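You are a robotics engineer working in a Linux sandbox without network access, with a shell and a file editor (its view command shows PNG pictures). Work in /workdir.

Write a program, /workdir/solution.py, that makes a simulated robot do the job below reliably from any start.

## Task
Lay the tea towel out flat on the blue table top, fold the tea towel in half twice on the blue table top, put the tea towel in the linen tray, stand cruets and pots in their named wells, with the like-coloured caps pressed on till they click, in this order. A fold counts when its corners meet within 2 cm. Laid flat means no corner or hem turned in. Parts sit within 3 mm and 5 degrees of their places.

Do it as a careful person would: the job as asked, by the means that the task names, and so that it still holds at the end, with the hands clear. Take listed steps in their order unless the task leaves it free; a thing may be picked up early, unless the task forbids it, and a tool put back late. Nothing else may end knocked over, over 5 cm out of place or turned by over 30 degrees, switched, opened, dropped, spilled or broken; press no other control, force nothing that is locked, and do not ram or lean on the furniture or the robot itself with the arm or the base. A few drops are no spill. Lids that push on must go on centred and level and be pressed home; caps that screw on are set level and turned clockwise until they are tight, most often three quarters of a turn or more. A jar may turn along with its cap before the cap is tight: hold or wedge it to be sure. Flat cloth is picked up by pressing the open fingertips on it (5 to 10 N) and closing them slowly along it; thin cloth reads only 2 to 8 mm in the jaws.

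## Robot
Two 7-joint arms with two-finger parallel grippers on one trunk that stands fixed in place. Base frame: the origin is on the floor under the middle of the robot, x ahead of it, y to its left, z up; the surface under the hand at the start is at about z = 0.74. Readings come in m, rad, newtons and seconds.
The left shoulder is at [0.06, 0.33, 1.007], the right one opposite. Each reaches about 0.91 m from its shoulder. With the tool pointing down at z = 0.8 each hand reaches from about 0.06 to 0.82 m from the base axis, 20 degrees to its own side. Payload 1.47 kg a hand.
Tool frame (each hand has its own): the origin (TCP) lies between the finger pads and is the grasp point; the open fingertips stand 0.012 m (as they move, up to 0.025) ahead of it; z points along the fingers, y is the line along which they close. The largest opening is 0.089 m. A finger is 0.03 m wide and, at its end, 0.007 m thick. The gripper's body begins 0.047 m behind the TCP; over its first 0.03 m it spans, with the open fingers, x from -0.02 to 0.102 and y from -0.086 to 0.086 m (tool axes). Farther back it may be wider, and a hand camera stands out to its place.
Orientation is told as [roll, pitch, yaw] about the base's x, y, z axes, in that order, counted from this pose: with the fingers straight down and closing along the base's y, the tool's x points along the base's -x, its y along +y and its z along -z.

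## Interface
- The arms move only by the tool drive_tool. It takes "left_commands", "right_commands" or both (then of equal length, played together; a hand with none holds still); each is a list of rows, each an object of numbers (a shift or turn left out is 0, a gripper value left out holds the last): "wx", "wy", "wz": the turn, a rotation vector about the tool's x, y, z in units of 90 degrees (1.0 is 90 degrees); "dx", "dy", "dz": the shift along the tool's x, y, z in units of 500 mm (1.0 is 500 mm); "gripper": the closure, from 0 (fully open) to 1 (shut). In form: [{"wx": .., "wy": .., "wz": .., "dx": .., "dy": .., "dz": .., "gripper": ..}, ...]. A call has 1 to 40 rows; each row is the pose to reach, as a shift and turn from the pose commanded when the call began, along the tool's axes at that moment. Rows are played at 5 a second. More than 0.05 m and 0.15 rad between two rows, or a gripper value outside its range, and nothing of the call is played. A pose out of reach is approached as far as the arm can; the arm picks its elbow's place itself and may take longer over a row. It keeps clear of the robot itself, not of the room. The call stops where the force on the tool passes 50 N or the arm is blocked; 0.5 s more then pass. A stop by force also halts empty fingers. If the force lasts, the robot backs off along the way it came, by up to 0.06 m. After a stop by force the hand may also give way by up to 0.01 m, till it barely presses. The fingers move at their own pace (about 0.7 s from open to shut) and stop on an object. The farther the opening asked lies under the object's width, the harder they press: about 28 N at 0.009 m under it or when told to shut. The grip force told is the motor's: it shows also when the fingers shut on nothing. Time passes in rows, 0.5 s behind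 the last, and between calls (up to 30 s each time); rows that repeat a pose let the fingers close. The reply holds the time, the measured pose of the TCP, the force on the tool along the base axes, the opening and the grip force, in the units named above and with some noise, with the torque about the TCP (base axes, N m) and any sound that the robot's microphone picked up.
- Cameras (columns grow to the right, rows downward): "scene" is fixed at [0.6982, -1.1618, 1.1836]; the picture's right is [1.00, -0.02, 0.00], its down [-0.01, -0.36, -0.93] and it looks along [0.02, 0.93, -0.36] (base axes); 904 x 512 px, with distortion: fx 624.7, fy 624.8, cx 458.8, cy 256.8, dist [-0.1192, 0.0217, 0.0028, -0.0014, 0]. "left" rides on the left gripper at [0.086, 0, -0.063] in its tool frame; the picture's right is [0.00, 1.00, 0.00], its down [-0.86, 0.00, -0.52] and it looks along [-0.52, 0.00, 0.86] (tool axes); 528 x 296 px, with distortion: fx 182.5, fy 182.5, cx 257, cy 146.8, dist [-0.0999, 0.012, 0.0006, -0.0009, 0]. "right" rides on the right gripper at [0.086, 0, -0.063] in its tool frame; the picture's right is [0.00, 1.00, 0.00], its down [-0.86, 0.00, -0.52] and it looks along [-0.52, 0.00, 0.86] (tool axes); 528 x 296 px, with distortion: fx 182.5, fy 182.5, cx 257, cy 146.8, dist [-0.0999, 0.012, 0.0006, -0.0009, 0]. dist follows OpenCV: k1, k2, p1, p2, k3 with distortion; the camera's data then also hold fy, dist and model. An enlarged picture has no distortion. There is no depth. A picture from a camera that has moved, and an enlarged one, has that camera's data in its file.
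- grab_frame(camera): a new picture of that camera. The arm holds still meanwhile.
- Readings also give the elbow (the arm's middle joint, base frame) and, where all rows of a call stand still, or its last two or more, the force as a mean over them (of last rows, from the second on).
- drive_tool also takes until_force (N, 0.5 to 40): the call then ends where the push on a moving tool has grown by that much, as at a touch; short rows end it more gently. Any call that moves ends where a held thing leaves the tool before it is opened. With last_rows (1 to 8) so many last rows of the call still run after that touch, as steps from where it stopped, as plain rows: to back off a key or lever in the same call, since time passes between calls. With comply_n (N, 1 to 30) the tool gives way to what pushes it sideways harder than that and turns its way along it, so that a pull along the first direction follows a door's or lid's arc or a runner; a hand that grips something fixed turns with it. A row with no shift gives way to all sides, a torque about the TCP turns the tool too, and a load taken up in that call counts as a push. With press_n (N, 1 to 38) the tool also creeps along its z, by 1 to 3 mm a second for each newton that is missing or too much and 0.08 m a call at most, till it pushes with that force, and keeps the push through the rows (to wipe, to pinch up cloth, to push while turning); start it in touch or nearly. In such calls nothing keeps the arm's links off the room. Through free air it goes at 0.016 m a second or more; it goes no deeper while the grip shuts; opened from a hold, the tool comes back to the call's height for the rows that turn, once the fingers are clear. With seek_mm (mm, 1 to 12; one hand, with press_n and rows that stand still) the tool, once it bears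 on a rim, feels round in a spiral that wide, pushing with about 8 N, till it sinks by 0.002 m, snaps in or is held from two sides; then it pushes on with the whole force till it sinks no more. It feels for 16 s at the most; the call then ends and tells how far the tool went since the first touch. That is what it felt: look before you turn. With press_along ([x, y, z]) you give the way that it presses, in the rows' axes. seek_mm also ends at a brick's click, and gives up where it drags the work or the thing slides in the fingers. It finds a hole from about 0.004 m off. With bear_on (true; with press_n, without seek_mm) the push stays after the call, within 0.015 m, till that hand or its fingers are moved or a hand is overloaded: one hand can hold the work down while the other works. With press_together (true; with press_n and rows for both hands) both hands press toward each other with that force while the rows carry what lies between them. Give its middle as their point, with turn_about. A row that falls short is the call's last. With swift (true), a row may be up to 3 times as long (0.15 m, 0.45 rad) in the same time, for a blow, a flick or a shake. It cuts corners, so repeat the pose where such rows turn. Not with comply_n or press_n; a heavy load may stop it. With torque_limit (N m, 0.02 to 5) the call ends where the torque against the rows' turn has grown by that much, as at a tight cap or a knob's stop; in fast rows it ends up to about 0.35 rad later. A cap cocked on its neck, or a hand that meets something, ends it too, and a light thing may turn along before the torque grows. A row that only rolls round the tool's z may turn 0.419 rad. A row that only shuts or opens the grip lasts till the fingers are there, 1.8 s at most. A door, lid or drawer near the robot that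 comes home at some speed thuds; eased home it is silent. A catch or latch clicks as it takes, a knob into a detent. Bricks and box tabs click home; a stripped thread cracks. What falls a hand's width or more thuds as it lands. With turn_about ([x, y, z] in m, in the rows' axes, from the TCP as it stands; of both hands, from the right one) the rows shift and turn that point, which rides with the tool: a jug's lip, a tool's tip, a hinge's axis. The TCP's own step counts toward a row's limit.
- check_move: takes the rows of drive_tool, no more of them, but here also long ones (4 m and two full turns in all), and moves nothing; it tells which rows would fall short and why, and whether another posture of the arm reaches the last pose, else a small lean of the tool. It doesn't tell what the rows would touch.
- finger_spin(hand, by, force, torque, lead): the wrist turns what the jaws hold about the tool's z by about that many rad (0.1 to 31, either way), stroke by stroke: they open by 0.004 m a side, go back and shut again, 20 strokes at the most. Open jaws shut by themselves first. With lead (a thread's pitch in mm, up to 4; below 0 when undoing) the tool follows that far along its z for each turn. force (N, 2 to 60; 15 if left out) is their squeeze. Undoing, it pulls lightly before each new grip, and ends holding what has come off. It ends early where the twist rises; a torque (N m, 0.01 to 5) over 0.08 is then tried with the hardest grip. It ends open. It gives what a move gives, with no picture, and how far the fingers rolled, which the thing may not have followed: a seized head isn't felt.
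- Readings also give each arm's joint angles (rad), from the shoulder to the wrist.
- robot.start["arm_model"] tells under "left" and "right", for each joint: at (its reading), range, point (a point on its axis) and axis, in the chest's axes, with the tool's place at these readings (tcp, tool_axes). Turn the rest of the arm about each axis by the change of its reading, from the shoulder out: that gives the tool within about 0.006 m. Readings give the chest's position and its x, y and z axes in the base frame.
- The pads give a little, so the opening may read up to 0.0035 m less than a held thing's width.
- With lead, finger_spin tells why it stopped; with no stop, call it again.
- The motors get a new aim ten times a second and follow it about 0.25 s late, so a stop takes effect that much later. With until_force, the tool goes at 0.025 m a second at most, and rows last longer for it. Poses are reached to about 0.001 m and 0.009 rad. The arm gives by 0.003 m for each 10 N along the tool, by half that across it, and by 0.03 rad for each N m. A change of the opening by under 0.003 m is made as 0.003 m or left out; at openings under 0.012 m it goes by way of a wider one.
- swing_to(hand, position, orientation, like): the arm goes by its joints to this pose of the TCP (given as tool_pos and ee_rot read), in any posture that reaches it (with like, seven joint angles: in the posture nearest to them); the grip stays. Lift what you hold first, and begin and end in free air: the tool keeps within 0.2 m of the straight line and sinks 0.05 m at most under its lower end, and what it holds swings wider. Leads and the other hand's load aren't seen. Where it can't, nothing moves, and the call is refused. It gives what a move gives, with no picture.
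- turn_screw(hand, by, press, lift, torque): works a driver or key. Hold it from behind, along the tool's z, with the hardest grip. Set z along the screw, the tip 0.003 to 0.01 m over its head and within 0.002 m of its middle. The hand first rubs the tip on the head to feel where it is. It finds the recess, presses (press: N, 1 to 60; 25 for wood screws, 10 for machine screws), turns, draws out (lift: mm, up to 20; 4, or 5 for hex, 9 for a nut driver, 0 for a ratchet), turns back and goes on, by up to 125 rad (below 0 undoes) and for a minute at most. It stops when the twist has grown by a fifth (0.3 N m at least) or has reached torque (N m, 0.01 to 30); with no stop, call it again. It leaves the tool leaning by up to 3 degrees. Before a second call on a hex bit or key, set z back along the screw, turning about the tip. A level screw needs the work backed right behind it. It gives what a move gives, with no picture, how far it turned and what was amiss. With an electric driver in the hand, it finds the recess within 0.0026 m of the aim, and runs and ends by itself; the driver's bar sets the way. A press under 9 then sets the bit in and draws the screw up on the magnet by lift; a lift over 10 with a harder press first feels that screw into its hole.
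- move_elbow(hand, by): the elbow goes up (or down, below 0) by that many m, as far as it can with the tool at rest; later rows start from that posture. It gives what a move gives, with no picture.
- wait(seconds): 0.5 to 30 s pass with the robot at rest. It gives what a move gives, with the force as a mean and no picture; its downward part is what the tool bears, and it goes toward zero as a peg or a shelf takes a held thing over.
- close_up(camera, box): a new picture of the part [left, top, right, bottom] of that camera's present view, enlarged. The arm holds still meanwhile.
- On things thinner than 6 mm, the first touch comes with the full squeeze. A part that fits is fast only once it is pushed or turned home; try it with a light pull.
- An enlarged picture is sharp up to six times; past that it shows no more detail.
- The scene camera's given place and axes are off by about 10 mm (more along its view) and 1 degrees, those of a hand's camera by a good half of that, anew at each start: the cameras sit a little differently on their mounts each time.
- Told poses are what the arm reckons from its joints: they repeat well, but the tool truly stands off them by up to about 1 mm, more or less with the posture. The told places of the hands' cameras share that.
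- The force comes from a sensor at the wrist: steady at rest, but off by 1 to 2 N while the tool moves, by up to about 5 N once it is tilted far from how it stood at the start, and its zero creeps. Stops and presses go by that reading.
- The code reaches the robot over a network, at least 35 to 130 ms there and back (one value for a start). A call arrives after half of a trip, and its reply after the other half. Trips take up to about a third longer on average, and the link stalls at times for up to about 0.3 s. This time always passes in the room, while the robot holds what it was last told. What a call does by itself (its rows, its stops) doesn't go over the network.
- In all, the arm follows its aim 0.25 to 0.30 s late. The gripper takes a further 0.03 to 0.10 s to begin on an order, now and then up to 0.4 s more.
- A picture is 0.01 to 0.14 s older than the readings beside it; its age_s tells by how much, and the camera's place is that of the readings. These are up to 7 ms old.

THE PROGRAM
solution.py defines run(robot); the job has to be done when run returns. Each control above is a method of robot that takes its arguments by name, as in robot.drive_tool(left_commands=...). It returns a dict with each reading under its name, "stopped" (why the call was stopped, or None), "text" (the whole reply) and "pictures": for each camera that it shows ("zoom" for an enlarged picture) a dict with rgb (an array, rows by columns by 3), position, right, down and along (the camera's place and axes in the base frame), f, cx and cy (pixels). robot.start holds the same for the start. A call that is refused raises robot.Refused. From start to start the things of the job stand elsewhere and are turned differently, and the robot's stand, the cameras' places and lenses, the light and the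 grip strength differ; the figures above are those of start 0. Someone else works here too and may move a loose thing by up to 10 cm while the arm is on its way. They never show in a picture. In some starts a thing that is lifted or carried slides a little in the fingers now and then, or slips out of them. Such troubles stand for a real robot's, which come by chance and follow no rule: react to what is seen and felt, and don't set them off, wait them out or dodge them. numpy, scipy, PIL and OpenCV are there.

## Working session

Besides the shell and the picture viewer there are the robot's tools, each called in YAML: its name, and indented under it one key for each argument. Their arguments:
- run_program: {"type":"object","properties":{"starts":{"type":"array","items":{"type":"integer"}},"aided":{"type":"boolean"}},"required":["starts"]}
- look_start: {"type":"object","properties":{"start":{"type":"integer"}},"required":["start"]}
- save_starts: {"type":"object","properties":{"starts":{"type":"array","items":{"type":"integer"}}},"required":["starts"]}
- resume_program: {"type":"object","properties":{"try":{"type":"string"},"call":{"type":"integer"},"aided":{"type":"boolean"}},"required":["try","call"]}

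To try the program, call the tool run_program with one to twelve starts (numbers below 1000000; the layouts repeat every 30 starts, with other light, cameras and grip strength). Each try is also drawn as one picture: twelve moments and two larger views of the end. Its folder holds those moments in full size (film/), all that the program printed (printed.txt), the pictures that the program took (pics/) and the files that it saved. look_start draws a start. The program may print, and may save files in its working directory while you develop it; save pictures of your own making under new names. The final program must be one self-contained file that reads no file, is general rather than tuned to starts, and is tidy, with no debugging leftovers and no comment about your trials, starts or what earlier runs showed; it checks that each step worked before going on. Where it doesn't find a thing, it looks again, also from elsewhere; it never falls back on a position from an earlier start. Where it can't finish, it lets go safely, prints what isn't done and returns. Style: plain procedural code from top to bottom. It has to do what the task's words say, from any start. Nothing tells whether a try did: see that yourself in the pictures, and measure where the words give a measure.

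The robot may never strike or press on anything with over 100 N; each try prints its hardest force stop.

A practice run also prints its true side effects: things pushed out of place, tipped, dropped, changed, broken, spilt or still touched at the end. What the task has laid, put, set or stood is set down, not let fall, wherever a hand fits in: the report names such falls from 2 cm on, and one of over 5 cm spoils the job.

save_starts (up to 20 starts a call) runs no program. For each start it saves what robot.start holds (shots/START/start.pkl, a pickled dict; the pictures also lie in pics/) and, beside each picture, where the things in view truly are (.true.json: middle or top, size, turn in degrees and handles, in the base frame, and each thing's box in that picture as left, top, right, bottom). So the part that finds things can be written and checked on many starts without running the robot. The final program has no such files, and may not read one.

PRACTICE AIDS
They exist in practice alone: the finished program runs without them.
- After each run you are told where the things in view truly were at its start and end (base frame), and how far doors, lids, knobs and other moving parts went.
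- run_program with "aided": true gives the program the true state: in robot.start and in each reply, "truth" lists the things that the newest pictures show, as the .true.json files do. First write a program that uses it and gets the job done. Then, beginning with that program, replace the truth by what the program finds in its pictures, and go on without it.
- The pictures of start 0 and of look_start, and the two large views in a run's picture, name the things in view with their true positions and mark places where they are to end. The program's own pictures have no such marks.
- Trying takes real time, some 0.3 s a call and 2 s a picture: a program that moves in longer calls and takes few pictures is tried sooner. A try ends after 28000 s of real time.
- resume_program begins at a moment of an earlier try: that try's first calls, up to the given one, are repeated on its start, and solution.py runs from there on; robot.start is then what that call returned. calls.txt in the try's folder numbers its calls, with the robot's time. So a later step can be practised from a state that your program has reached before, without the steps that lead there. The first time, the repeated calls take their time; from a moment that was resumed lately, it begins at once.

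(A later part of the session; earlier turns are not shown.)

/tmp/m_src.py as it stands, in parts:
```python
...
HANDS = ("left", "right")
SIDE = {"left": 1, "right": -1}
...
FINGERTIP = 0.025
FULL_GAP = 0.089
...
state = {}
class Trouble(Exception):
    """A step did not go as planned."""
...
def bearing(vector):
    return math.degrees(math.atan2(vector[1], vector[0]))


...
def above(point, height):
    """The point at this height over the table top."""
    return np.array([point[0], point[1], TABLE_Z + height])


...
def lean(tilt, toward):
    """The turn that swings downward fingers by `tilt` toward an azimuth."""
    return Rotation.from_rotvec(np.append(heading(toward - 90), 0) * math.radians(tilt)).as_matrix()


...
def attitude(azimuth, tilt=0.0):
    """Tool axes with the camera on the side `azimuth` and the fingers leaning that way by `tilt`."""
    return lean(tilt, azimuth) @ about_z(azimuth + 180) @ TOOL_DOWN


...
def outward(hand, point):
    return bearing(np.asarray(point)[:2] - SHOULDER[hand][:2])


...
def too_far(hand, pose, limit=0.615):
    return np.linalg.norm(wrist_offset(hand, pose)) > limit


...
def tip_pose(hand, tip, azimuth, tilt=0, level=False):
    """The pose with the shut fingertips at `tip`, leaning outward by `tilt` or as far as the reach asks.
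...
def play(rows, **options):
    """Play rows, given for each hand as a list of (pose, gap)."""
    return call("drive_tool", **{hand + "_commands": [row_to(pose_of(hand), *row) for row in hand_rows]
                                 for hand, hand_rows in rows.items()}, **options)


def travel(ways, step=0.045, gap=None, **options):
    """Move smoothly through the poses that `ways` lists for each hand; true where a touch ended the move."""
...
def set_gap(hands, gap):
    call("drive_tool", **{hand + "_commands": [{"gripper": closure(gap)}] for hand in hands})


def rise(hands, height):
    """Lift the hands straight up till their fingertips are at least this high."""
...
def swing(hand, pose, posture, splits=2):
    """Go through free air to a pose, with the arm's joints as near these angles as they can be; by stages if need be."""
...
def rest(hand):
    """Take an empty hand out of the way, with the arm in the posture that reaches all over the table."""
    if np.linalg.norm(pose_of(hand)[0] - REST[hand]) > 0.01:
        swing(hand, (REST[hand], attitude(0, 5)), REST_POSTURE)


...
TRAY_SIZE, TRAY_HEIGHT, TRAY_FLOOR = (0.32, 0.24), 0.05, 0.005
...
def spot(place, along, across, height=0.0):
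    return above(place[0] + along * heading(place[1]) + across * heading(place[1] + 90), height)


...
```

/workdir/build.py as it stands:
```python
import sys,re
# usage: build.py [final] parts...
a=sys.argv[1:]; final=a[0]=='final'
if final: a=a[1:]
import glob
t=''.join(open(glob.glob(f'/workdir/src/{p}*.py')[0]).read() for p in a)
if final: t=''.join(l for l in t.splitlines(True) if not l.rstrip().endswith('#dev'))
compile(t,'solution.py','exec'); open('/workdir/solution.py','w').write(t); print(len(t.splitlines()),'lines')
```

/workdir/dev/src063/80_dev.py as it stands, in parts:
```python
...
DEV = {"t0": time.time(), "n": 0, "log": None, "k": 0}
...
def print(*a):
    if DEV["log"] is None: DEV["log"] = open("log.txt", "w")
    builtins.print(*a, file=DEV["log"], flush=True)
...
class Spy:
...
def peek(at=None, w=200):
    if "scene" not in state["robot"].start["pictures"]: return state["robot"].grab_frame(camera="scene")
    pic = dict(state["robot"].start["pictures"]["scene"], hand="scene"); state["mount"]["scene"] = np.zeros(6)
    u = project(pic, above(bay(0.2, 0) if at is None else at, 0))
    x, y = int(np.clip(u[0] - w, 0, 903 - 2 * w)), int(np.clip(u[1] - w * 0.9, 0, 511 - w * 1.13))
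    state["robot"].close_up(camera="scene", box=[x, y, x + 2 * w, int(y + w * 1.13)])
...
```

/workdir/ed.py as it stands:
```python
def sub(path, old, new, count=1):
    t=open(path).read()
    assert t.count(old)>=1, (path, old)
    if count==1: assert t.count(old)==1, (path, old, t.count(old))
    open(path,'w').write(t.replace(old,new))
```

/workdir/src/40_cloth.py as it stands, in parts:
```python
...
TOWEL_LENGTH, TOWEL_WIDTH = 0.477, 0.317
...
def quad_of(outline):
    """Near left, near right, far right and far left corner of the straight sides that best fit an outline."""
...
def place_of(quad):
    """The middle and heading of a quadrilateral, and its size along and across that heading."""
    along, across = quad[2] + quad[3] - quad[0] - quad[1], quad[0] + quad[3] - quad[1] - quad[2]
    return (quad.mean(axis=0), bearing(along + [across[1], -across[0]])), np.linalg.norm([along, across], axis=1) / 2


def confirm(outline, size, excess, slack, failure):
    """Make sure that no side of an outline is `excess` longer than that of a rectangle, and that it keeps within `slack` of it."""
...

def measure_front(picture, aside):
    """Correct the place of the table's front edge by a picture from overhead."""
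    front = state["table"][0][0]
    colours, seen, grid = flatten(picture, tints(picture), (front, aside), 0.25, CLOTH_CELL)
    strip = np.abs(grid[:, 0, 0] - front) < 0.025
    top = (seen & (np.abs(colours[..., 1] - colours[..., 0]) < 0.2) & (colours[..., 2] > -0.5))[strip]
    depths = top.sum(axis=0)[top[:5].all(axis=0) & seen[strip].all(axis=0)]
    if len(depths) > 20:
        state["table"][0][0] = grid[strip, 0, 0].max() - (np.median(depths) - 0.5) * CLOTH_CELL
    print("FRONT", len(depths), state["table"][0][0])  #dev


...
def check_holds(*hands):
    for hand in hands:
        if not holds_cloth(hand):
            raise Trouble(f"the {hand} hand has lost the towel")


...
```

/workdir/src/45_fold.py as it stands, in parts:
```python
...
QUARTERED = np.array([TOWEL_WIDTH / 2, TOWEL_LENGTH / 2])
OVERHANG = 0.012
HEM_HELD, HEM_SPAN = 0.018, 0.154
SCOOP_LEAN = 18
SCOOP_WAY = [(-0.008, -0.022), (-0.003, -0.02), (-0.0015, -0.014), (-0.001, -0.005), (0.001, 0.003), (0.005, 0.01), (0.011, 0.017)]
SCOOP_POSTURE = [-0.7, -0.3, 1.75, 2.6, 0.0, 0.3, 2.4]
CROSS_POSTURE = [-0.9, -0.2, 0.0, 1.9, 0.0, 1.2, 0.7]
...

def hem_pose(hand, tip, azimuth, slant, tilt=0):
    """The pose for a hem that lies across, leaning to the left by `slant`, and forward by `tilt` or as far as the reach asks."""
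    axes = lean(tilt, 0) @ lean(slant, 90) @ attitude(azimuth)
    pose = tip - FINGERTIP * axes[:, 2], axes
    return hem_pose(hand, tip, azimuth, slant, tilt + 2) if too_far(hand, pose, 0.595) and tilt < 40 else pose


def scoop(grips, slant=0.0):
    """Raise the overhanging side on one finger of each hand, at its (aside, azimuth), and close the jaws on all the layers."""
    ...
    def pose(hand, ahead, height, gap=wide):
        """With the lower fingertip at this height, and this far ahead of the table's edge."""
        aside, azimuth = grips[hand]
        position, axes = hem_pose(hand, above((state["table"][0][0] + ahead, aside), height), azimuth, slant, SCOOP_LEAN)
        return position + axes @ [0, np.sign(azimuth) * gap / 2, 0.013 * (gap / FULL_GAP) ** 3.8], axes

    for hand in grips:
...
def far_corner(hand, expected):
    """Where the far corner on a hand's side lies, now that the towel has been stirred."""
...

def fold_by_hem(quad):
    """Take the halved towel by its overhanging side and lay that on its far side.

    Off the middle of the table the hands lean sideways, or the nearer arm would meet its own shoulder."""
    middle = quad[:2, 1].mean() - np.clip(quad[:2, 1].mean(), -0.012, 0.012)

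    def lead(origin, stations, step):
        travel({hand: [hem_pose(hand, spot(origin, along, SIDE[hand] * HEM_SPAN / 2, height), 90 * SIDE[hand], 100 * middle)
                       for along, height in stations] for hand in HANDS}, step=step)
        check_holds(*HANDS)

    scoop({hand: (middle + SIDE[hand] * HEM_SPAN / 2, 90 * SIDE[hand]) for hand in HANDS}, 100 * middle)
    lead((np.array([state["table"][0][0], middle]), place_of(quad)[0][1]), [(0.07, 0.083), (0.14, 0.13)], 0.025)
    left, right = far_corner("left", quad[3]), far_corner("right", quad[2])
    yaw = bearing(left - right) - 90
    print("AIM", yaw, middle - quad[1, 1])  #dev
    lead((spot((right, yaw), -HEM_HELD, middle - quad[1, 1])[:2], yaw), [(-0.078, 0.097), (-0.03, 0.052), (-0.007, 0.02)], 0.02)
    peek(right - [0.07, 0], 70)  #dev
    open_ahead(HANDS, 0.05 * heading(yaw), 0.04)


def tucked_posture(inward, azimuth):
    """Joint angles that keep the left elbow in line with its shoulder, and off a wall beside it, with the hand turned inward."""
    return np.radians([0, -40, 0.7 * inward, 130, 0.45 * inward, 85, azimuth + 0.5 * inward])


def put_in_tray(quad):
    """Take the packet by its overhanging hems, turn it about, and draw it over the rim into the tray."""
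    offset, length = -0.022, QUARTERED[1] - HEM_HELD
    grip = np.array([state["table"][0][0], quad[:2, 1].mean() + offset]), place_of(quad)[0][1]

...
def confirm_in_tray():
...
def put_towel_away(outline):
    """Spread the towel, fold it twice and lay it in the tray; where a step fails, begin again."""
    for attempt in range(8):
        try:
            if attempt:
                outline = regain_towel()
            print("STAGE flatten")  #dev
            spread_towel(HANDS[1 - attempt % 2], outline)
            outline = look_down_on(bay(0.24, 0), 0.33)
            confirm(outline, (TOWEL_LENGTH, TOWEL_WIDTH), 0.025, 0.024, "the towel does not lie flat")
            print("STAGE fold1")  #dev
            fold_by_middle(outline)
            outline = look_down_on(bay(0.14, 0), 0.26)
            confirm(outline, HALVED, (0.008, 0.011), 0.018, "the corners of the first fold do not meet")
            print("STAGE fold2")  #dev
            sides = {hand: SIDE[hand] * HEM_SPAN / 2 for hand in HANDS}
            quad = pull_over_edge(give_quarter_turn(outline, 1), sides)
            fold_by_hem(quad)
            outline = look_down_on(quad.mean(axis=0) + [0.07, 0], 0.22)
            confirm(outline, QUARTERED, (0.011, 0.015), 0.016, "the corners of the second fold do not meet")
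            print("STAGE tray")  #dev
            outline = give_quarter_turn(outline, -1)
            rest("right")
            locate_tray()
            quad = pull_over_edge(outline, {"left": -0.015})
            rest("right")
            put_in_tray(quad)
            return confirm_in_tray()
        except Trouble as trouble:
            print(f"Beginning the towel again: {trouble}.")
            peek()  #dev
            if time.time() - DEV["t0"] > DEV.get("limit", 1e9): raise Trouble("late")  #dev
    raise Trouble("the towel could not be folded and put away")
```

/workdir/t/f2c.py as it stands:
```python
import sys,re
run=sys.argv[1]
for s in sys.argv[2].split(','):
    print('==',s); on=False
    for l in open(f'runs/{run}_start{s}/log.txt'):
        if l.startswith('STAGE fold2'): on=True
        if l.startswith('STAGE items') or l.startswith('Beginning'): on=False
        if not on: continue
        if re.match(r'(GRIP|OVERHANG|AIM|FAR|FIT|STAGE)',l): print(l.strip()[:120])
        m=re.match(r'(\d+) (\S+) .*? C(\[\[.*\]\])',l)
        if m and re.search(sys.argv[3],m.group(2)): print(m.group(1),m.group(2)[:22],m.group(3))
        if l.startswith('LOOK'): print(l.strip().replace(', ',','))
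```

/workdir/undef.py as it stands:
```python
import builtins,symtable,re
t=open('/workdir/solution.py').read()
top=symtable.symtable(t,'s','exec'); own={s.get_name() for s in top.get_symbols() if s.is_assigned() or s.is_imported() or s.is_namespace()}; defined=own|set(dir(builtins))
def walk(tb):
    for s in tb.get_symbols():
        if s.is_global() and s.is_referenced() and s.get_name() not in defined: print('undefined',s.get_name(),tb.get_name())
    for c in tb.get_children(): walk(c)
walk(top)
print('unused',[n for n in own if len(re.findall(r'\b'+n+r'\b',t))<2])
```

```bash
cd /workdir; for d in runs/063_start*; do echo $d $(grep -oE ' t[0-9]+/[0-9]+' $d/log.txt | tail -1) $(grep -c '^Beginning' $d/log.txt) $(grep -B1 -E '^STAGE' $d/log.txt | grep -oE ' t[0-9]+/[0-9]+|STAGE.*' | tr '\n' ' '); done; python3 t/f2c.py 063 66,67 'scoop|lead|open_ahead|drag' | cut -c1-170
```

```text
runs/063_start60 t679/2785 0 STAGE flatten STAGE fold1 STAGE fold2 STAGE tray STAGE items
runs/063_start61 t646/2362 0 STAGE flatten STAGE fold1 STAGE fold2 STAGE tray STAGE items
runs/063_start62 t687/2555 0 STAGE flatten STAGE fold1 STAGE fold2 STAGE tray STAGE items
runs/063_start63 t528/2562 2 STAGE flatten STAGE fold1 t351/1263 STAGE flatten
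runs/063_start64 t655/2745 0 STAGE flatten STAGE fold1 STAGE fold2 STAGE tray STAGE items
runs/063_start65 t567/2659 2 STAGE flatten STAGE fold1 STAGE fold2 STAGE tray t515/2261 STAGE flatten
runs/063_start66 t796/2909 0 STAGE flatten STAGE fold1 STAGE fold2 STAGE tray STAGE items
runs/063_start67 t952/3703 1 STAGE flatten t349/1585 STAGE flatten STAGE fold1 STAGE fold2 STAGE tray STAGE items
runs/063_start68 t972/3787 1 STAGE flatten t294/1172 STAGE flatten STAGE fold1 STAGE fold2 STAGE tray STAGE items
runs/063_start69 t687/2519 0 STAGE flatten STAGE fold1 STAGE fold2 STAGE tray STAGE items
runs/063_start78 t866/3849 3 STAGE flatten STAGE fold1 STAGE fold2 t467/2024 STAGE flatten STAGE fold1 STAGE fold2
runs/063_start89 t540/2806 4 STAGE flatten t312/1226 STAGE flatten
== 66
STAGE fold2
173 fly<drag [[12,-162,5],[11,155,4],[11,154,1],[12,-163,1]]
174 drag<give_quarter_turn [[12,-162,5],[11,155,4],[11,154,1],[12,-163,1]]
175 drag<give_quarter_turn [[316,-166,5],[0,-177,4],[0,-176,1],[317,-167,1]]
176 rise<drag [[314,-168,5],[0,-177,4],[0,-177,1],[316,-168,1]]
LOOK [[314,-168],[0,-177],[0,-177],[316,-168]] 0.5
183 fly<drag [[314,-168,5],[0,-177,4],[0,-177,1],[316,-168,1]]
184 drag<pull_over_edge [[314,-168,5],[0,-177,4],[0,-177,1],[316,-168,1]]
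185 drag<pull_over_edge [[279,-175,5],[-37,-176,4],[-37,-175,0],[280,-175,1]]
186 rise<drag [[279,-175,5],[-38,-176,3],[-38,-176,0],[280,-175,1]]
LOOK [[279,-175],[-38,-176],[-38,-176],[280,-175]] 0.51
OVERHANG [np.float64(6.7), np.float64(8.3)] {'left': np.float64(0.3165022134780884), 'right': np.float64(0.3180022239685
193 swing<scoop [[279,-175,5],[-38,-176,3],[-38,-176,0],[280,-175,1]]
194 swing<scoop [[279,-175,5],[-38,-176,3],[-38,-176,0],[280,-175,1]]
195 scoop<fold_by_hem [[279,-175,5],[-38,-176,3],[-38,-176,0],[280,-175,1]]
196 scoop<fold_by_hem [[279,-175,5],[-24,-176,30],[-27,-175,27],[280,-175,1]]
197 set_gap<scoop [[279,-175,5],[-24,-175,30],[-27,-174,27],[280,-175,1]]
GRIP [0.0025, 0.0029]
199 lead<fold_by_hem [[279,-175,5],[111,-173,143],[106,-172,141],[280,-175,1]]
FAR left [-2.   2.5]
FAR right [2.5 2.5]
AIM 1.099430298384732 0.117138416
202 lead<fold_by_hem [[279,-175,5],[264,-166,32],[250,-168,31],[280,-175,1]]
204 open_ahead<fold_by_hem [[278,-175,3],[288,-169,3],[260,-173,6],[280,-175,1]]
205 rise<open_ahead [[278,-175,3],[288,-169,3],[260,-173,6],[280,-175,1]]
LOOK [[278,-175],[288,-169],[260,-173],[280,-175]] 0.26
FIT [161. 239.] [158. 165. 239. 248.] [5. 1. 6. 2.] [-4.  5.]
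STAGE tray
210 fly<drag [[278,-175,3],[288,-169,3],[260,-173,6],[280,-175,1]]
211 drag<give_quarter_turn [[278,-175,3],[288,-169,3],[268,-171,15],[280,-175,1]]
212 drag<give_quarter_turn [[-7,-125,3],[-1,-135,3],[-1,-115,16],[-6,-127,1]]
213 rise<drag [[-7,-125,3],[-2,-135,3],[-4,-117,8],[-7,-127,1]]
LOOK [[-7,-125],[-2,-135],[-4,-117],[-7,-127]] 0.26
223 fly<drag [[-7,-125,3],[-2,-135,3],[-4,-117,8],[-7,-127,1]]
224 drag<pull_over_edge [[-7,-125,3],[-2,-135,3],[-4,-117,8],[-7,-127,1]]
225 drag<pull_over_edge [[-43,-126,2],[-38,-136,3],[-39,-122,14],[-43,-128,0]]
226 rise<drag [[-44,-126,2],[-38,-136,3],[-40,-122,8],[-43,-128,0]]
LOOK [[-44,-126],[-38,-136],[-40,-122],[-43,-128]] 0.26
OVERHANG [np.float64(9.7)] {'left': np.float64(0.24000167846679693)} {'left': np.float32(-0.008365153)} 0.28024999999999
232 swing<scoop [[-44,-126,2],[-38,-136,3],[-40,-122,8],[-43,-128,0]]
233 scoop<put_in_tray [[-44,-126,2],[-38,-136,3],[-40,-122,8],[-43,-128,0]]
234 scoop<put_in_tray [[-28,-124,35],[-27,-133,34],[-23,-124,37],[-29,-125,32]]
235 set_gap<scoop [[-28,-124,35],[-27,-133,34],[-23,-124,37],[-29,-125,33]]
GRIP [0.0047]
242 open_ahead<put_in_tray [[331,421,8],[328,429,8],[325,420,12],[331,424,6]]
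243 rise<open_ahead [[331,421,8],[328,429,8],[325,420,12],[331,424,6]]
FIT [158. 238.] [160. 163. 243. 244.] [4. 1. 3. 4.] [-4.  3.]
== 67
STAGE fold2
293 fly<drag [[14,162,3],[12,-151,7],[15,-160,4],[14,154,1]]
294 drag<give_quarter_turn [[14,162,3],[12,-151,7],[15,-160,4],[14,155,1]]
295 drag<give_quarter_turn [[4,-120,2],[314,-112,7],[321,-111,3],[11,-119,1]]
296 rise<drag [[4,-119,2],[315,-113,7],[322,-112,4],[11,-119,1]]
LOOK [[4,-119],[315,-113],[322,-112],[11,-119]] 0.5
303 fly<drag [[4,-119,2],[315,-113,7],[322,-112,4],[11,-119,1]]
304 drag<pull_over_edge [[4,-119,2],[315,-113,7],[322,-112,4],[11,-119,1]]
305 drag<pull_over_edge [[-33,-120,4],[279,-117,7],[286,-116,4],[-26,-119,1]]
306 rise<drag [[-35,-120,2],[277,-117,7],[285,-116,4],[-28,-119,1]]
LOOK [[-35,-120],[277,-117],[285,-116],[-28,-119]] 0.51
OVERHANG [np.float64(9.7), np.float64(9.7)] {'left': np.float64(0.3210022449493408), 'right': np.float64(0.3225022554397
313 swing<scoop [[-35,-120,2],[277,-117,7],[285,-116,4],[-28,-119,1]]
314 swing<scoop [[-35,-120,2],[277,-117,7],[285,-116,4],[-28,-119,1]]
315 scoop<fold_by_hem [[-35,-120,2],[277,-117,7],[285,-116,4],[-28,-119,1]]
316 scoop<fold_by_hem [[-24,-116,33],[277,-117,7],[285,-116,4],[-21,-117,23]]
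317 set_gap<scoop [[-24,-116,33],[277,-117,7],[285,-116,4],[-21,-117,24]]
GRIP [0.0029, 0.0029]
319 lead<fold_by_hem [[111,-114,147],[277,-117,7],[285,-116,4],[110,-114,137]]
FAR left [ 1.  -3.5]
FAR right [-2.  1.]
AIM -0.06597646102737542 0.122043006
322 lead<fold_by_hem [[256,-109,37],[277,-118,6],[284,-116,5],[255,-110,27]]
324 open_ahead<fold_by_hem [[292,-113,8],[277,-118,5],[284,-116,5],[278,-113,10]]
325 rise<open_ahead [[292,-113,8],[277,-118,5],[284,-116,5],[278,-113,10]]
LOOK [[292,-113],[277,-118],[284,-116],[278,-113]] 0.27
FIT [162. 240.] [162. 165. 243. 249.] [2. 3. 4. 2.] [-4.  6.]
STAGE tray
330 fly<drag [[292,-113,8],[277,-118,5],[284,-116,5],[278,-113,10]]
331 drag<give_quarter_turn [[292,-113,7],[277,-118,5],[285,-116,5],[278,-113,11]]
332 drag<give_quarter_turn [[2,-76,5],[-2,-61,4],[0,-69,4],[3,-62,10]]
333 rise<drag [[2,-76,7],[-2,-61,4],[0,-69,4],[2,-61,10]]
LOOK [[2,-76],[-2,-61],[0,-69],[2,-61]] 0.26
343 fly<drag [[2,-76,7],[-2,-61,4],[0,-69,4],[2,-61,10]]
344 drag<pull_over_edge [[2,-76,7],[-2,-61,4],[0,-69,4],[2,-61,10]]
345 drag<pull_over_edge [[-34,-77,8],[-38,-61,4],[-36,-70,3],[-34,-62,10]]
346 rise<drag [[-35,-76,7],[-39,-61,3],[-37,-69,3],[-35,-61,9]]
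LOOK [[-35,-76],[-39,-61],[-37,-69],[-35,-61]] 0.26
OVERHANG [np.float64(11.3)] {'left': np.float64(0.2385016679763794)} {'left': np.float32(-0.009604427)} 0.43049999999999
352 swing<scoop [[-35,-76,7],[-39,-61,3],[-37,-69,3],[-35,-61,9]]
353 scoop<put_in_tray [[-35,-76,7],[-39,-61,3],[-37,-69,3],[-35,-61,9]]
354 scoop<put_in_tray [[-21,-74,33],[-20,-59,35],[-23,-67,30],[-12,-58,39]]
355 set_gap<scoop [[-21,-74,34],[-20,-59,35],[-23,-67,31],[-12,-57,39]]
GRIP [0.0051]
362 open_ahead<put_in_tray [[346,503,13],[352,488,12],[349,502,10],[348,486,17]]
363 rise<open_ahead [[346,503,13],[352,488,12],[349,502,10],[348,486,17]]
FIT [159. 239.] [161. 162. 245. 245.] [1. 1. 5. 3.] [-4.  4.]
```

```bash
cd /workdir; cp -r src dev/src065; cat > /tmp/e.py <<'EOF'
from ed import sub
F='src/45_fold.py'
sub(F,"SCOOP_POSTURE = [-0.7, -0.3, 1.75, 2.6, 0.0, 0.3, 2.4]",
"""UNROLL_WAY = [(0.0, 0.0, 0.018, 0.014), (0.002, 0.007, 0.015, 0.014), (0.003, 0.017, 0.012, 0.014), (0.008, 0.026, 0.01, 0.022),
              (0.018, 0.028, 0.01, 0.031), (0.028, 0.028, 0.01, 0.04), (0.036, 0.028, 0.01, 0.04)]
SCOOP_POSTURE = [0.1, -0.33, 1.1, 2.9, 0.0, 0.22, 2.7]""")
sub(F,'''def hem_pose(hand, tip, azimuth, slant, tilt=0):
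    """The pose for a hem that lies across, leaning to the left by `slant`, and forward by `tilt` or as far as the reach asks."""
    axes = lean(tilt, 0) @ lean(slant, 90) @ attitude(azimuth)
    pose = tip - FINGERTIP * axes[:, 2], axes
    return hem_pose(hand, tip, azimuth, slant, tilt + 2) if too_far(hand, pose, 0.595) and tilt < 40 else pose
''','''def hem_pose(hand, tip, azimuth, slant, tilt=0, gap=0.0):
    """The pose with the near fingertip at `tip`, leaning to the left by `slant`, and forward by `tilt` or as far as the reach asks."""
    axes = lean(tilt, 0) @ lean(slant, 90) @ attitude(azimuth)
    if tilt < 40 and too_far(hand, (tip - FINGERTIP * axes[:, 2], axes), 0.595):
        return hem_pose(hand, tip, azimuth, slant, tilt + 2, gap)
    return tip + axes @ [0, np.sign(azimuth) * gap / 2, 0.013 * (gap / FULL_GAP) ** 3.8 - FINGERTIP], axes
''')
sub(F,'''        """With the lower fingertip at this height, and this far ahead of the table's edge."""
        aside, azimuth = grips[hand]
        position, axes = hem_pose(hand, above((state["table"][0][0] + ahead, aside), height), azimuth, slant, SCOOP_LEAN)
        return position + axes @ [0, np.sign(azimuth) * gap / 2, 0.013 * (gap / FULL_GAP) ** 3.8], axes
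''','''        aside, azimuth = grips[hand]
        return hem_pose(hand, above((state["table"][0][0] + ahead, aside), height), azimuth, slant, SCOOP_LEAN, gap)
''')
t=open(F).read()
a=t.index('def fold_by_hem(quad):'); b=t.index('def tucked_posture')
t=t[:a]+'''def fold_by_hem(quad):
    """Take the halved towel by its overhanging side, lay that on its far side, and stroke its corners out as the jaws open.

    Off the middle of the table the hands lean sideways, or the nearer arm would meet its own shoulder."""
    front, middle = state["table"][0][0], quad[:2, 1].mean() - np.clip(quad[:2, 1].mean(), -0.012, 0.012)
    slant = middle * np.interp(front, (0.23, 0.28), (200, 100))

    def pose(hand, origin, along, outside, height, gap=0.0):
        return hem_pose(hand, spot(origin, along, SIDE[hand] * (HEM_SPAN / 2 + outside), height), 90 * SIDE[hand], slant, 0, gap)

    def lead(origin, stations, step):
        travel({hand: [pose(hand, origin, along, 0, height) for along, height in stations] for hand in HANDS}, step=step)
        check_holds(*HANDS)

    scoop({hand: (middle + SIDE[hand] * HEM_SPAN / 2, 90 * SIDE[hand]) for hand in HANDS}, slant)
    lead((np.array([front, middle]), place_of(quad)[0][1]), [(0.07, 0.083), (0.14, 0.13)], 0.025)
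    left, right = far_corner("left", quad[3]), far_corner("right", quad[2])
    yaw = bearing(left - right) - 90
    print("AIM", yaw, middle - quad[1, 1])  #dev
    landing = spot((right, yaw), -HEM_HELD - 0.007, middle - quad[1, 1])[:2], yaw
    lead(landing, [(-0.071, 0.097), (-0.023, 0.052), (0, 0.02)], 0.02)
    peek(right - [0.07, 0], 70)  #dev
    set_gap(HANDS, UNROLL_WAY[0][3])
    peek(right - [0.07, 0], 70)  #dev
    play({hand: [(pose(hand, landing, *station), station[3]) for station in UNROLL_WAY] for hand in HANDS})
    peek(right - [0.07, 0], 70)  #dev
    rise(HANDS, 0.2)


'''+t[b:]
open(F,'w').write(t)
sub(F,'''    for attempt in range(8):
        try:''','''    for attempt in range(12):
        try:''')
sub(F,'''            confirm(outline, (TOWEL_LENGTH, TOWEL_WIDTH), 0.025, 0.024, "the towel does not lie flat")
''','''            confirm_flat(outline)
            if DEV.get("forced"): print("FORCED retry came through"); DEV["noitems"] = 1; return  #dev
''')
sub(F,'''            print("STAGE tray")  #dev
''','''            if DEV["id"] in (11, 23): DEV["forced"] = 1; DEV["limit"] = 3300; raise Trouble("forced")  #dev
            print("STAGE tray")  #dev
''')
sub(F,'''            return confirm_in_tray()
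''','''            if DEV["id"] in (13, 24): confirm_in_tray(); DEV["forced"] = 1; DEV["limit"] = 3300; raise Trouble("forced")  #dev
            return confirm_in_tray()
''')
sub(F,'''            print(f"Beginning the towel again: {trouble}.")
''','''            print(f"The towel is not done: {trouble}.")
''')
sub(F,'''raise Trouble("late")  #dev
''','''raise Trouble("late")  #dev
        if state["reading"]["t"] > PATIENCE:
            break
''')
sub(F,'''OVERHANG = 0.012
''','''PATIENCE = 2400
OVERHANG = 0.012
''')
sub('src/40_cloth.py','''def measure_front(picture, aside):''','''def confirm_flat(outline):
    confirm(outline, (TOWEL_LENGTH, TOWEL_WIDTH), 0.025, 0.024, "the towel does not lie flat")
    if np.linalg.norm(outline[:, None] - quad_of(outline), axis=-1).min(axis=0).max() > 0.012:
        raise Trouble("a corner of the towel is turned in")


def measure_front(picture, aside):''')
EOF
PYTHONPATH=. python3 /tmp/e.py
cat > src/94_probe.py <<'EOF'


def run(robot):
    state.update(robot=Spy(robot), reading=robot.start, mount={hand: np.zeros(6) for hand in HANDS}, things={}, heap=[], wells=None, done=[], taken=None)
    DEV["joints"] = 1
    g = globals(); g["check_holds"] = lambda *a: 0; g["peek"] = lambda *a: 0
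    state["table"] = (np.array([.231, -.5]), np.array([.931, .5]))
    state["tray"] = np.array([.566, .336]), 23.7
    try:
        rest("right"); rest("left")
        swing("left", (np.array([.342, -.023, 1.055]), attitude(-90)), np.radians([-44, 25, 109, 107, -23, 82, -20]))
        offset, length = -0.022, QUARTERED[1] - HEM_HELD
        tip, azimuth = spot(state["tray"], -0.05 - TRAY_SIZE[0] / 2, -offset, length + 0.07), state["tray"][1] + 90
        swing("left", tip_pose("left", tip, azimuth), tucked_posture(-outward("left", tip), azimuth))
        print("OK")
    except (Trouble, robot.Refused) as e:
        print("TROUBLE", e)
EOF
python3 build.py 10 20 30 35 40 45 50 80 94; grep -n "Beginning" -r t/*.py zs.py | head
```

```text
2025 lines
t/f2c.py:7:        if l.startswith('STAGE items') or l.startswith('Beginning'): on=False
```

run_program:
  starts: [5]
  aided: true

```text
start 5: the program ran to its end; ended at 14 s after 4 calls; force stops 0; side effects: none; picture: runs/066_start5/film.png
truly, at the start (base frame, m): tea towel middle [0.383, -0.003, 0.76], its own corners [[0.509, 0.019, 0.742], [0.419, 0.047, 0.741], [0.277, -0.126, 0.745], [0.336, -0.026, 0.758]], 20% lying open; blue table top top [0.58, 0.05, 0.74], turned 90.0 degrees; linen tray top [0.564, 0.334, 0.745], turned -156.0 degrees; wooden cruet stand middle [0.679, -0.36, 0.752], turned 118.0 degrees; oil cruet middle [0.326, -0.401, 0.791], turned 71.0 degrees; vinegar cruet middle [0.297, -0.152, 0.791], turned 153.0 degrees; salt pot middle [0.468, -0.351, 0.77], turned -114.0 degrees; pepper pot middle [0.517, -0.095, 0.77], turned -41.0 degrees; green cruet cap middle [0.491, -0.227, 0.75], turned 52.0 degrees; purple cruet cap middle [0.343, -0.222, 0.75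], turned 53.0 degrees; linen tray middle [0.564, 0.334, 0.765], turned -156.0 degrees
truly, at the end (base frame, m): tea towel middle [0.383, -0.003, 0.76], its own corners [[0.509, 0.019, 0.742], [0.419, 0.047, 0.741], [0.277, -0.126, 0.745], [0.336, -0.026, 0.758]], 20% lying open; blue table top top [0.58, 0.05, 0.74], turned 90.0 degrees; linen tray top [0.564, 0.334, 0.745], turned -156.0 degrees; wooden cruet stand middle [0.679, -0.36, 0.752], turned 118.0 degrees; oil cruet middle [0.326, -0.401, 0.791], turned 71.0 degrees; vinegar cruet middle [0.297, -0.152, 0.791], turned 153.0 degrees; salt pot middle [0.468, -0.351, 0.77], turned -114.0 degrees; pepper pot middle [0.517, -0.095, 0.77], turned -41.0 degrees; green cruet cap middle [0.491, -0.227, 0.75], turned 52.0 degrees; purple cruet cap middle [0.343, -0.222, 0.75], turned 53.0 degrees; linen tray middle [0.564, 0.334, 0.765], turned -156.0 degrees; red thumb nut middle [0.37, -0.59, 0.748], turned 90.0 degrees; red thumb nut middle [0.46, -0.59, 0.748], turned 90.0 degrees; silver trough middle [0.35, -0.653, 0.748], turned -90.0 degrees; silver trough middle [0.35, -0.719, 0.748], turned -90.0 degrees; silver trough middle [0.53, -0.653, 0.748], turned -90.0 degrees
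```

```bash
cd /workdir; cat runs/066_start5/log.txt
```

```text
1 swing<rest t3/4 R[370,-520,1120] F[0,0,0] g88.7/0 E[-32,-344,1290] J[-4,-27,-22,117,-8,84,-23]
2 swing<rest t7/8 L[420,300,1120] F[0,0,0] g88.7/0 E[-21,340,1293] J[6,-26,-1,118,-1,83,6]
3 swing<_run_code t10/13 L[342,-23,1055] F[1,0,0] g88.7/0 E[173,368,1280] J[-43,25,109,107,-24,82,-19]
4 swing<_run_code t14/17 L[364,272,1055] F[1,0,0] g88.7/0 E[-60,306,1278] J[-6,-34,12,132,7,81,117]
OK
```

```bash
cd /workdir; grep -n "refused" runs/063_start65/log.txt | cut -c1-400; grep -B3 "refused" runs/063_start65/log.txt | cut -c1-200; cat > src/94_probe.py <<'EOF'


def run(robot):
    state.update(robot=Spy(robot), reading=robot.start, mount={hand: np.zeros(6) for hand in HANDS}, things={}, heap=[], wells=None, done=[], taken=None)
    DEV["joints"] = 1
    g = globals(); g["check_holds"] = lambda *a: 0; g["peek"] = lambda *a: 0
    real = call; fail = [0]
    def fake(control, **kw):
        if control == "swing_to" and fail[0] > 0:
            fail[0] -= 1; raise Trouble("fake")
        return real(control, **kw)
    g["call"] = fake
    state["table"] = (np.array([.231, -.5]), np.array([.931, .5]))
    for n, tray in ((0, (np.array([.566, .336]), 23.7)), (1, (np.array([.566, .336]), 23.7)), (2, (np.array([.566, .336]), 23.7)), (0, (np.array([.54, .35]), 35)), (0, (np.array([.55, .33]), 15))):
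      state["tray"] = tray
      try:
        rest("right"); rest("left")
        swing("left", (np.array([.342, -.023, 1.055]), attitude(-90)), np.radians([-44, 25, 109, 107, -23, 82, -20]))
        offset, length = -0.022, QUARTERED[1] - HEM_HELD
        tip, azimuth = spot(state["tray"], -0.05 - TRAY_SIZE[0] / 2, -offset, length + 0.07), state["tray"][1] + 90
        fail[0] = n
        swing("left", tip_pose("left", tip, azimuth), tucked_posture(-outward("left", tip), azimuth))
        print("OK")
      except (Trouble, robot.Refused) as e:
        print("TROUBLE", e)
EOF
python3 build.py 10 20 30 35 40 45 50 80 94
```

```text
252:Beginning the towel again: swing_to was refused (it found no way there; nothing moved).
244 set_gap<scoop t496/2097 L[234,-19,782] F[0,0,0] g4.3/28 C[[-80,-20,32],[-75,-13,36],[-76,-26,34],[-79,-17,34]] o0.25
GRIP [0.0043]
246 put_in_tray<put_towel_away t499/2145 L[342,-23,1055] F[0,0,0] g4.3/28 E[171,368,1281] J[-44,25,109,107,-23,82,-20] C[[26,-24,307],[34,-17,309],[33,-30,307],[28,-22,308]] o0.05
Beginning the towel again: swing_to was refused (it found no way there; nothing moved).
2033 lines
```

run_program:
  starts: [65]
  aided: true

```text
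start 65: the program ran to its end; ended at 57 s after 19 calls; force stops 0; side effects: none; picture: runs/067_start65/film.png
truly, at the start (base frame, m): tea towel middle [0.383, -0.003, 0.76], its own corners [[0.509, 0.019, 0.742], [0.419, 0.047, 0.741], [0.277, -0.126, 0.745], [0.336, -0.026, 0.758]], 20% lying open; blue table top top [0.58, 0.05, 0.74], turned 90.0 degrees; linen tray top [0.564, 0.334, 0.745], turned -156.0 degrees; wooden cruet stand middle [0.679, -0.36, 0.752], turned 118.0 degrees; oil cruet middle [0.326, -0.401, 0.791], turned 71.0 degrees; vinegar cruet middle [0.297, -0.152, 0.791], turned 153.0 degrees; salt pot middle [0.468, -0.351, 0.77], turned -114.0 degrees; pepper pot middle [0.517, -0.095, 0.77], turned -41.0 degrees; green cruet cap middle [0.491, -0.227, 0.75], turned 52.0 degrees; purple cruet cap middle [0.343, -0.222, 0.75], turned 53.0 degrees; red thumb nut middle [0.46, -0.59, 0.748], turned 90.0 degrees; red thumb nut middle [0.37, -0.59, 0.748], turned 90.0 degrees; silver trough middle [0.53, -0.653, 0.748], turned -90.0 degrees; linen tray middle [0.564, 0.334, 0.765], turned -156.0 degrees
truly, at the end (base frame, m): tea towel middle [0.383, -0.003, 0.76], its own corners [[0.509, 0.019, 0.742], [0.419, 0.047, 0.741], [0.277, -0.126, 0.745], [0.336, -0.026, 0.758]], 20% lying open; blue table top top [0.58, 0.05, 0.74], turned 90.0 degrees; linen tray top [0.564, 0.334, 0.745], turned -156.0 degrees; wooden cruet stand middle [0.679, -0.36, 0.752], turned 118.0 degrees; oil cruet middle [0.326, -0.401, 0.791], turned 71.0 degrees; vinegar cruet middle [0.297, -0.152, 0.791], turned 153.0 degrees; salt pot middle [0.468, -0.351, 0.77], turned -114.0 degrees; pepper pot middle [0.517, -0.095,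 0.77], turned -41.0 degrees; green cruet cap middle [0.491, -0.227, 0.75], turned 52.0 degrees; purple cruet cap middle [0.343, -0.222, 0.75], turned 53.0 degrees; red thumb nut middle [0.37, -0.59, 0.748], turned 90.0 degrees; linen tray middle [0.564, 0.334, 0.765], turned -156.0 degrees; red thumb nut middle [0.46, -0.59, 0.748], turned 90.0 degrees; silver trough middle [0.35, -0.653, 0.748], turned -90.0 degrees; silver trough middle [0.35, -0.719, 0.748], turned -90.0 degrees; silver trough middle [0.53, -0.653, 0.748], turned -90.0 degrees
```

```bash
cd /workdir; cat runs/067_start65/log.txt
```

```text
1 fake<swing t3/4 R[371,-520,1120] F[0,0,0] g88.8/0 E[-33,-344,1289] J[-4,-28,-22,117,-8,84,-23]
2 fake<swing t7/7 L[420,300,1120] F[0,0,0] g88.8/0 E[-20,344,1293] J[9,-26,-3,118,-2,83,6]
3 fake<swing t10/12 L[342,-23,1055] F[0,0,0] g88.8/0 E[173,369,1280] J[-43,25,109,107,-24,82,-19]
4 fake<swing t14/16 L[365,272,1055] F[0,0,0] g88.8/0 E[-60,306,1279] J[-6,-34,12,132,7,81,117]
OK
5 fake<swing t17/20 L[420,300,1120] F[0,0,0] g88.8/0 E[-21,343,1293] J[8,-26,-2,118,-1,83,6]
6 fake<swing t20/24 L[342,-22,1055] F[0,0,0] g88.8/0 E[174,370,1279] J[-44,25,109,108,-24,82,-19]
SPLIT
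7 fake<swing t23/28 L[353,125,1086] F[0,0,0] g88.8/0 E[-38,286,1284] J[-9,-29,33,120,16,86,31]
8 fake<swing t25/31 L[365,272,1056] F[0,0,0] g88.8/0 E[-61,306,1278] J[-6,-34,12,133,7,81,117]
OK
9 fake<swing t28/35 L[420,300,1120] F[0,0,0] g88.8/0 E[-20,344,1293] J[8,-26,-3,118,-2,83,6]
10 fake<swing t31/39 L[342,-23,1055] F[0,0,0] g88.8/0 E[173,368,1280] J[-43,25,109,107,-24,82,-19]
SPLIT
SPLIT
11 fake<swing t33/42 L[348,51,1101] F[0,0,0] g88.8/0 E[-17,264,1287] J[-18,-25,48,110,19,88,-12]
12 fake<swing t35/45 L[354,125,1085] F[0,0,0] g88.8/0 E[-40,285,1284] J[-9,-29,33,120,16,85,31]
13 fake<swing t37/49 L[365,272,1056] F[0,0,0] g88.8/0 E[-61,306,1278] J[-6,-34,12,132,7,81,117]
OK
14 fake<swing t40/53 L[421,300,1120] F[0,0,0] g88.8/0 E[-20,345,1293] J[9,-26,-3,118,-2,83,6]
15 fake<swing t43/58 L[341,-24,1055] F[0,0,0] g88.8/0 E[173,368,1280] J[-43,25,109,107,-24,82,-19]
16 fake<swing t47/62 L[355,248,1056] F[0,0,0] g88.8/0 E[-65,314,1277] J[-2,-35,13,133,7,82,133]
OK
17 fake<swing t50/66 L[421,300,1120] F[0,0,0] g88.8/0 E[-19,345,1294] J[9,-26,-3,118,-2,83,6]
18 fake<swing t53/69 L[342,-24,1055] F[0,0,0] g88.8/0 E[173,368,1280] J[-43,25,109,107,-24,82,-19]
19 fake<swing t57/75 L[341,297,1056] F[0,0,0] g88.8/0 E[-84,316,1267] J[-3,-39,7,136,4,83,107]
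OK
```

```bash
cd /workdir; sed -i "s/l.startswith('Beginning')/l.startswith('The towel is not done')/" t/f2c.py; python3 build.py final 10 20 30 35 40 45 50 60 && python3 undef.py; python3 build.py 10 20 30 35 40 45 50 60 80; python3 undef.py; cp -r src dev/src068
```

```text
1913 lines
unused ['in_bay', 'run']
2041 lines
unused []
```

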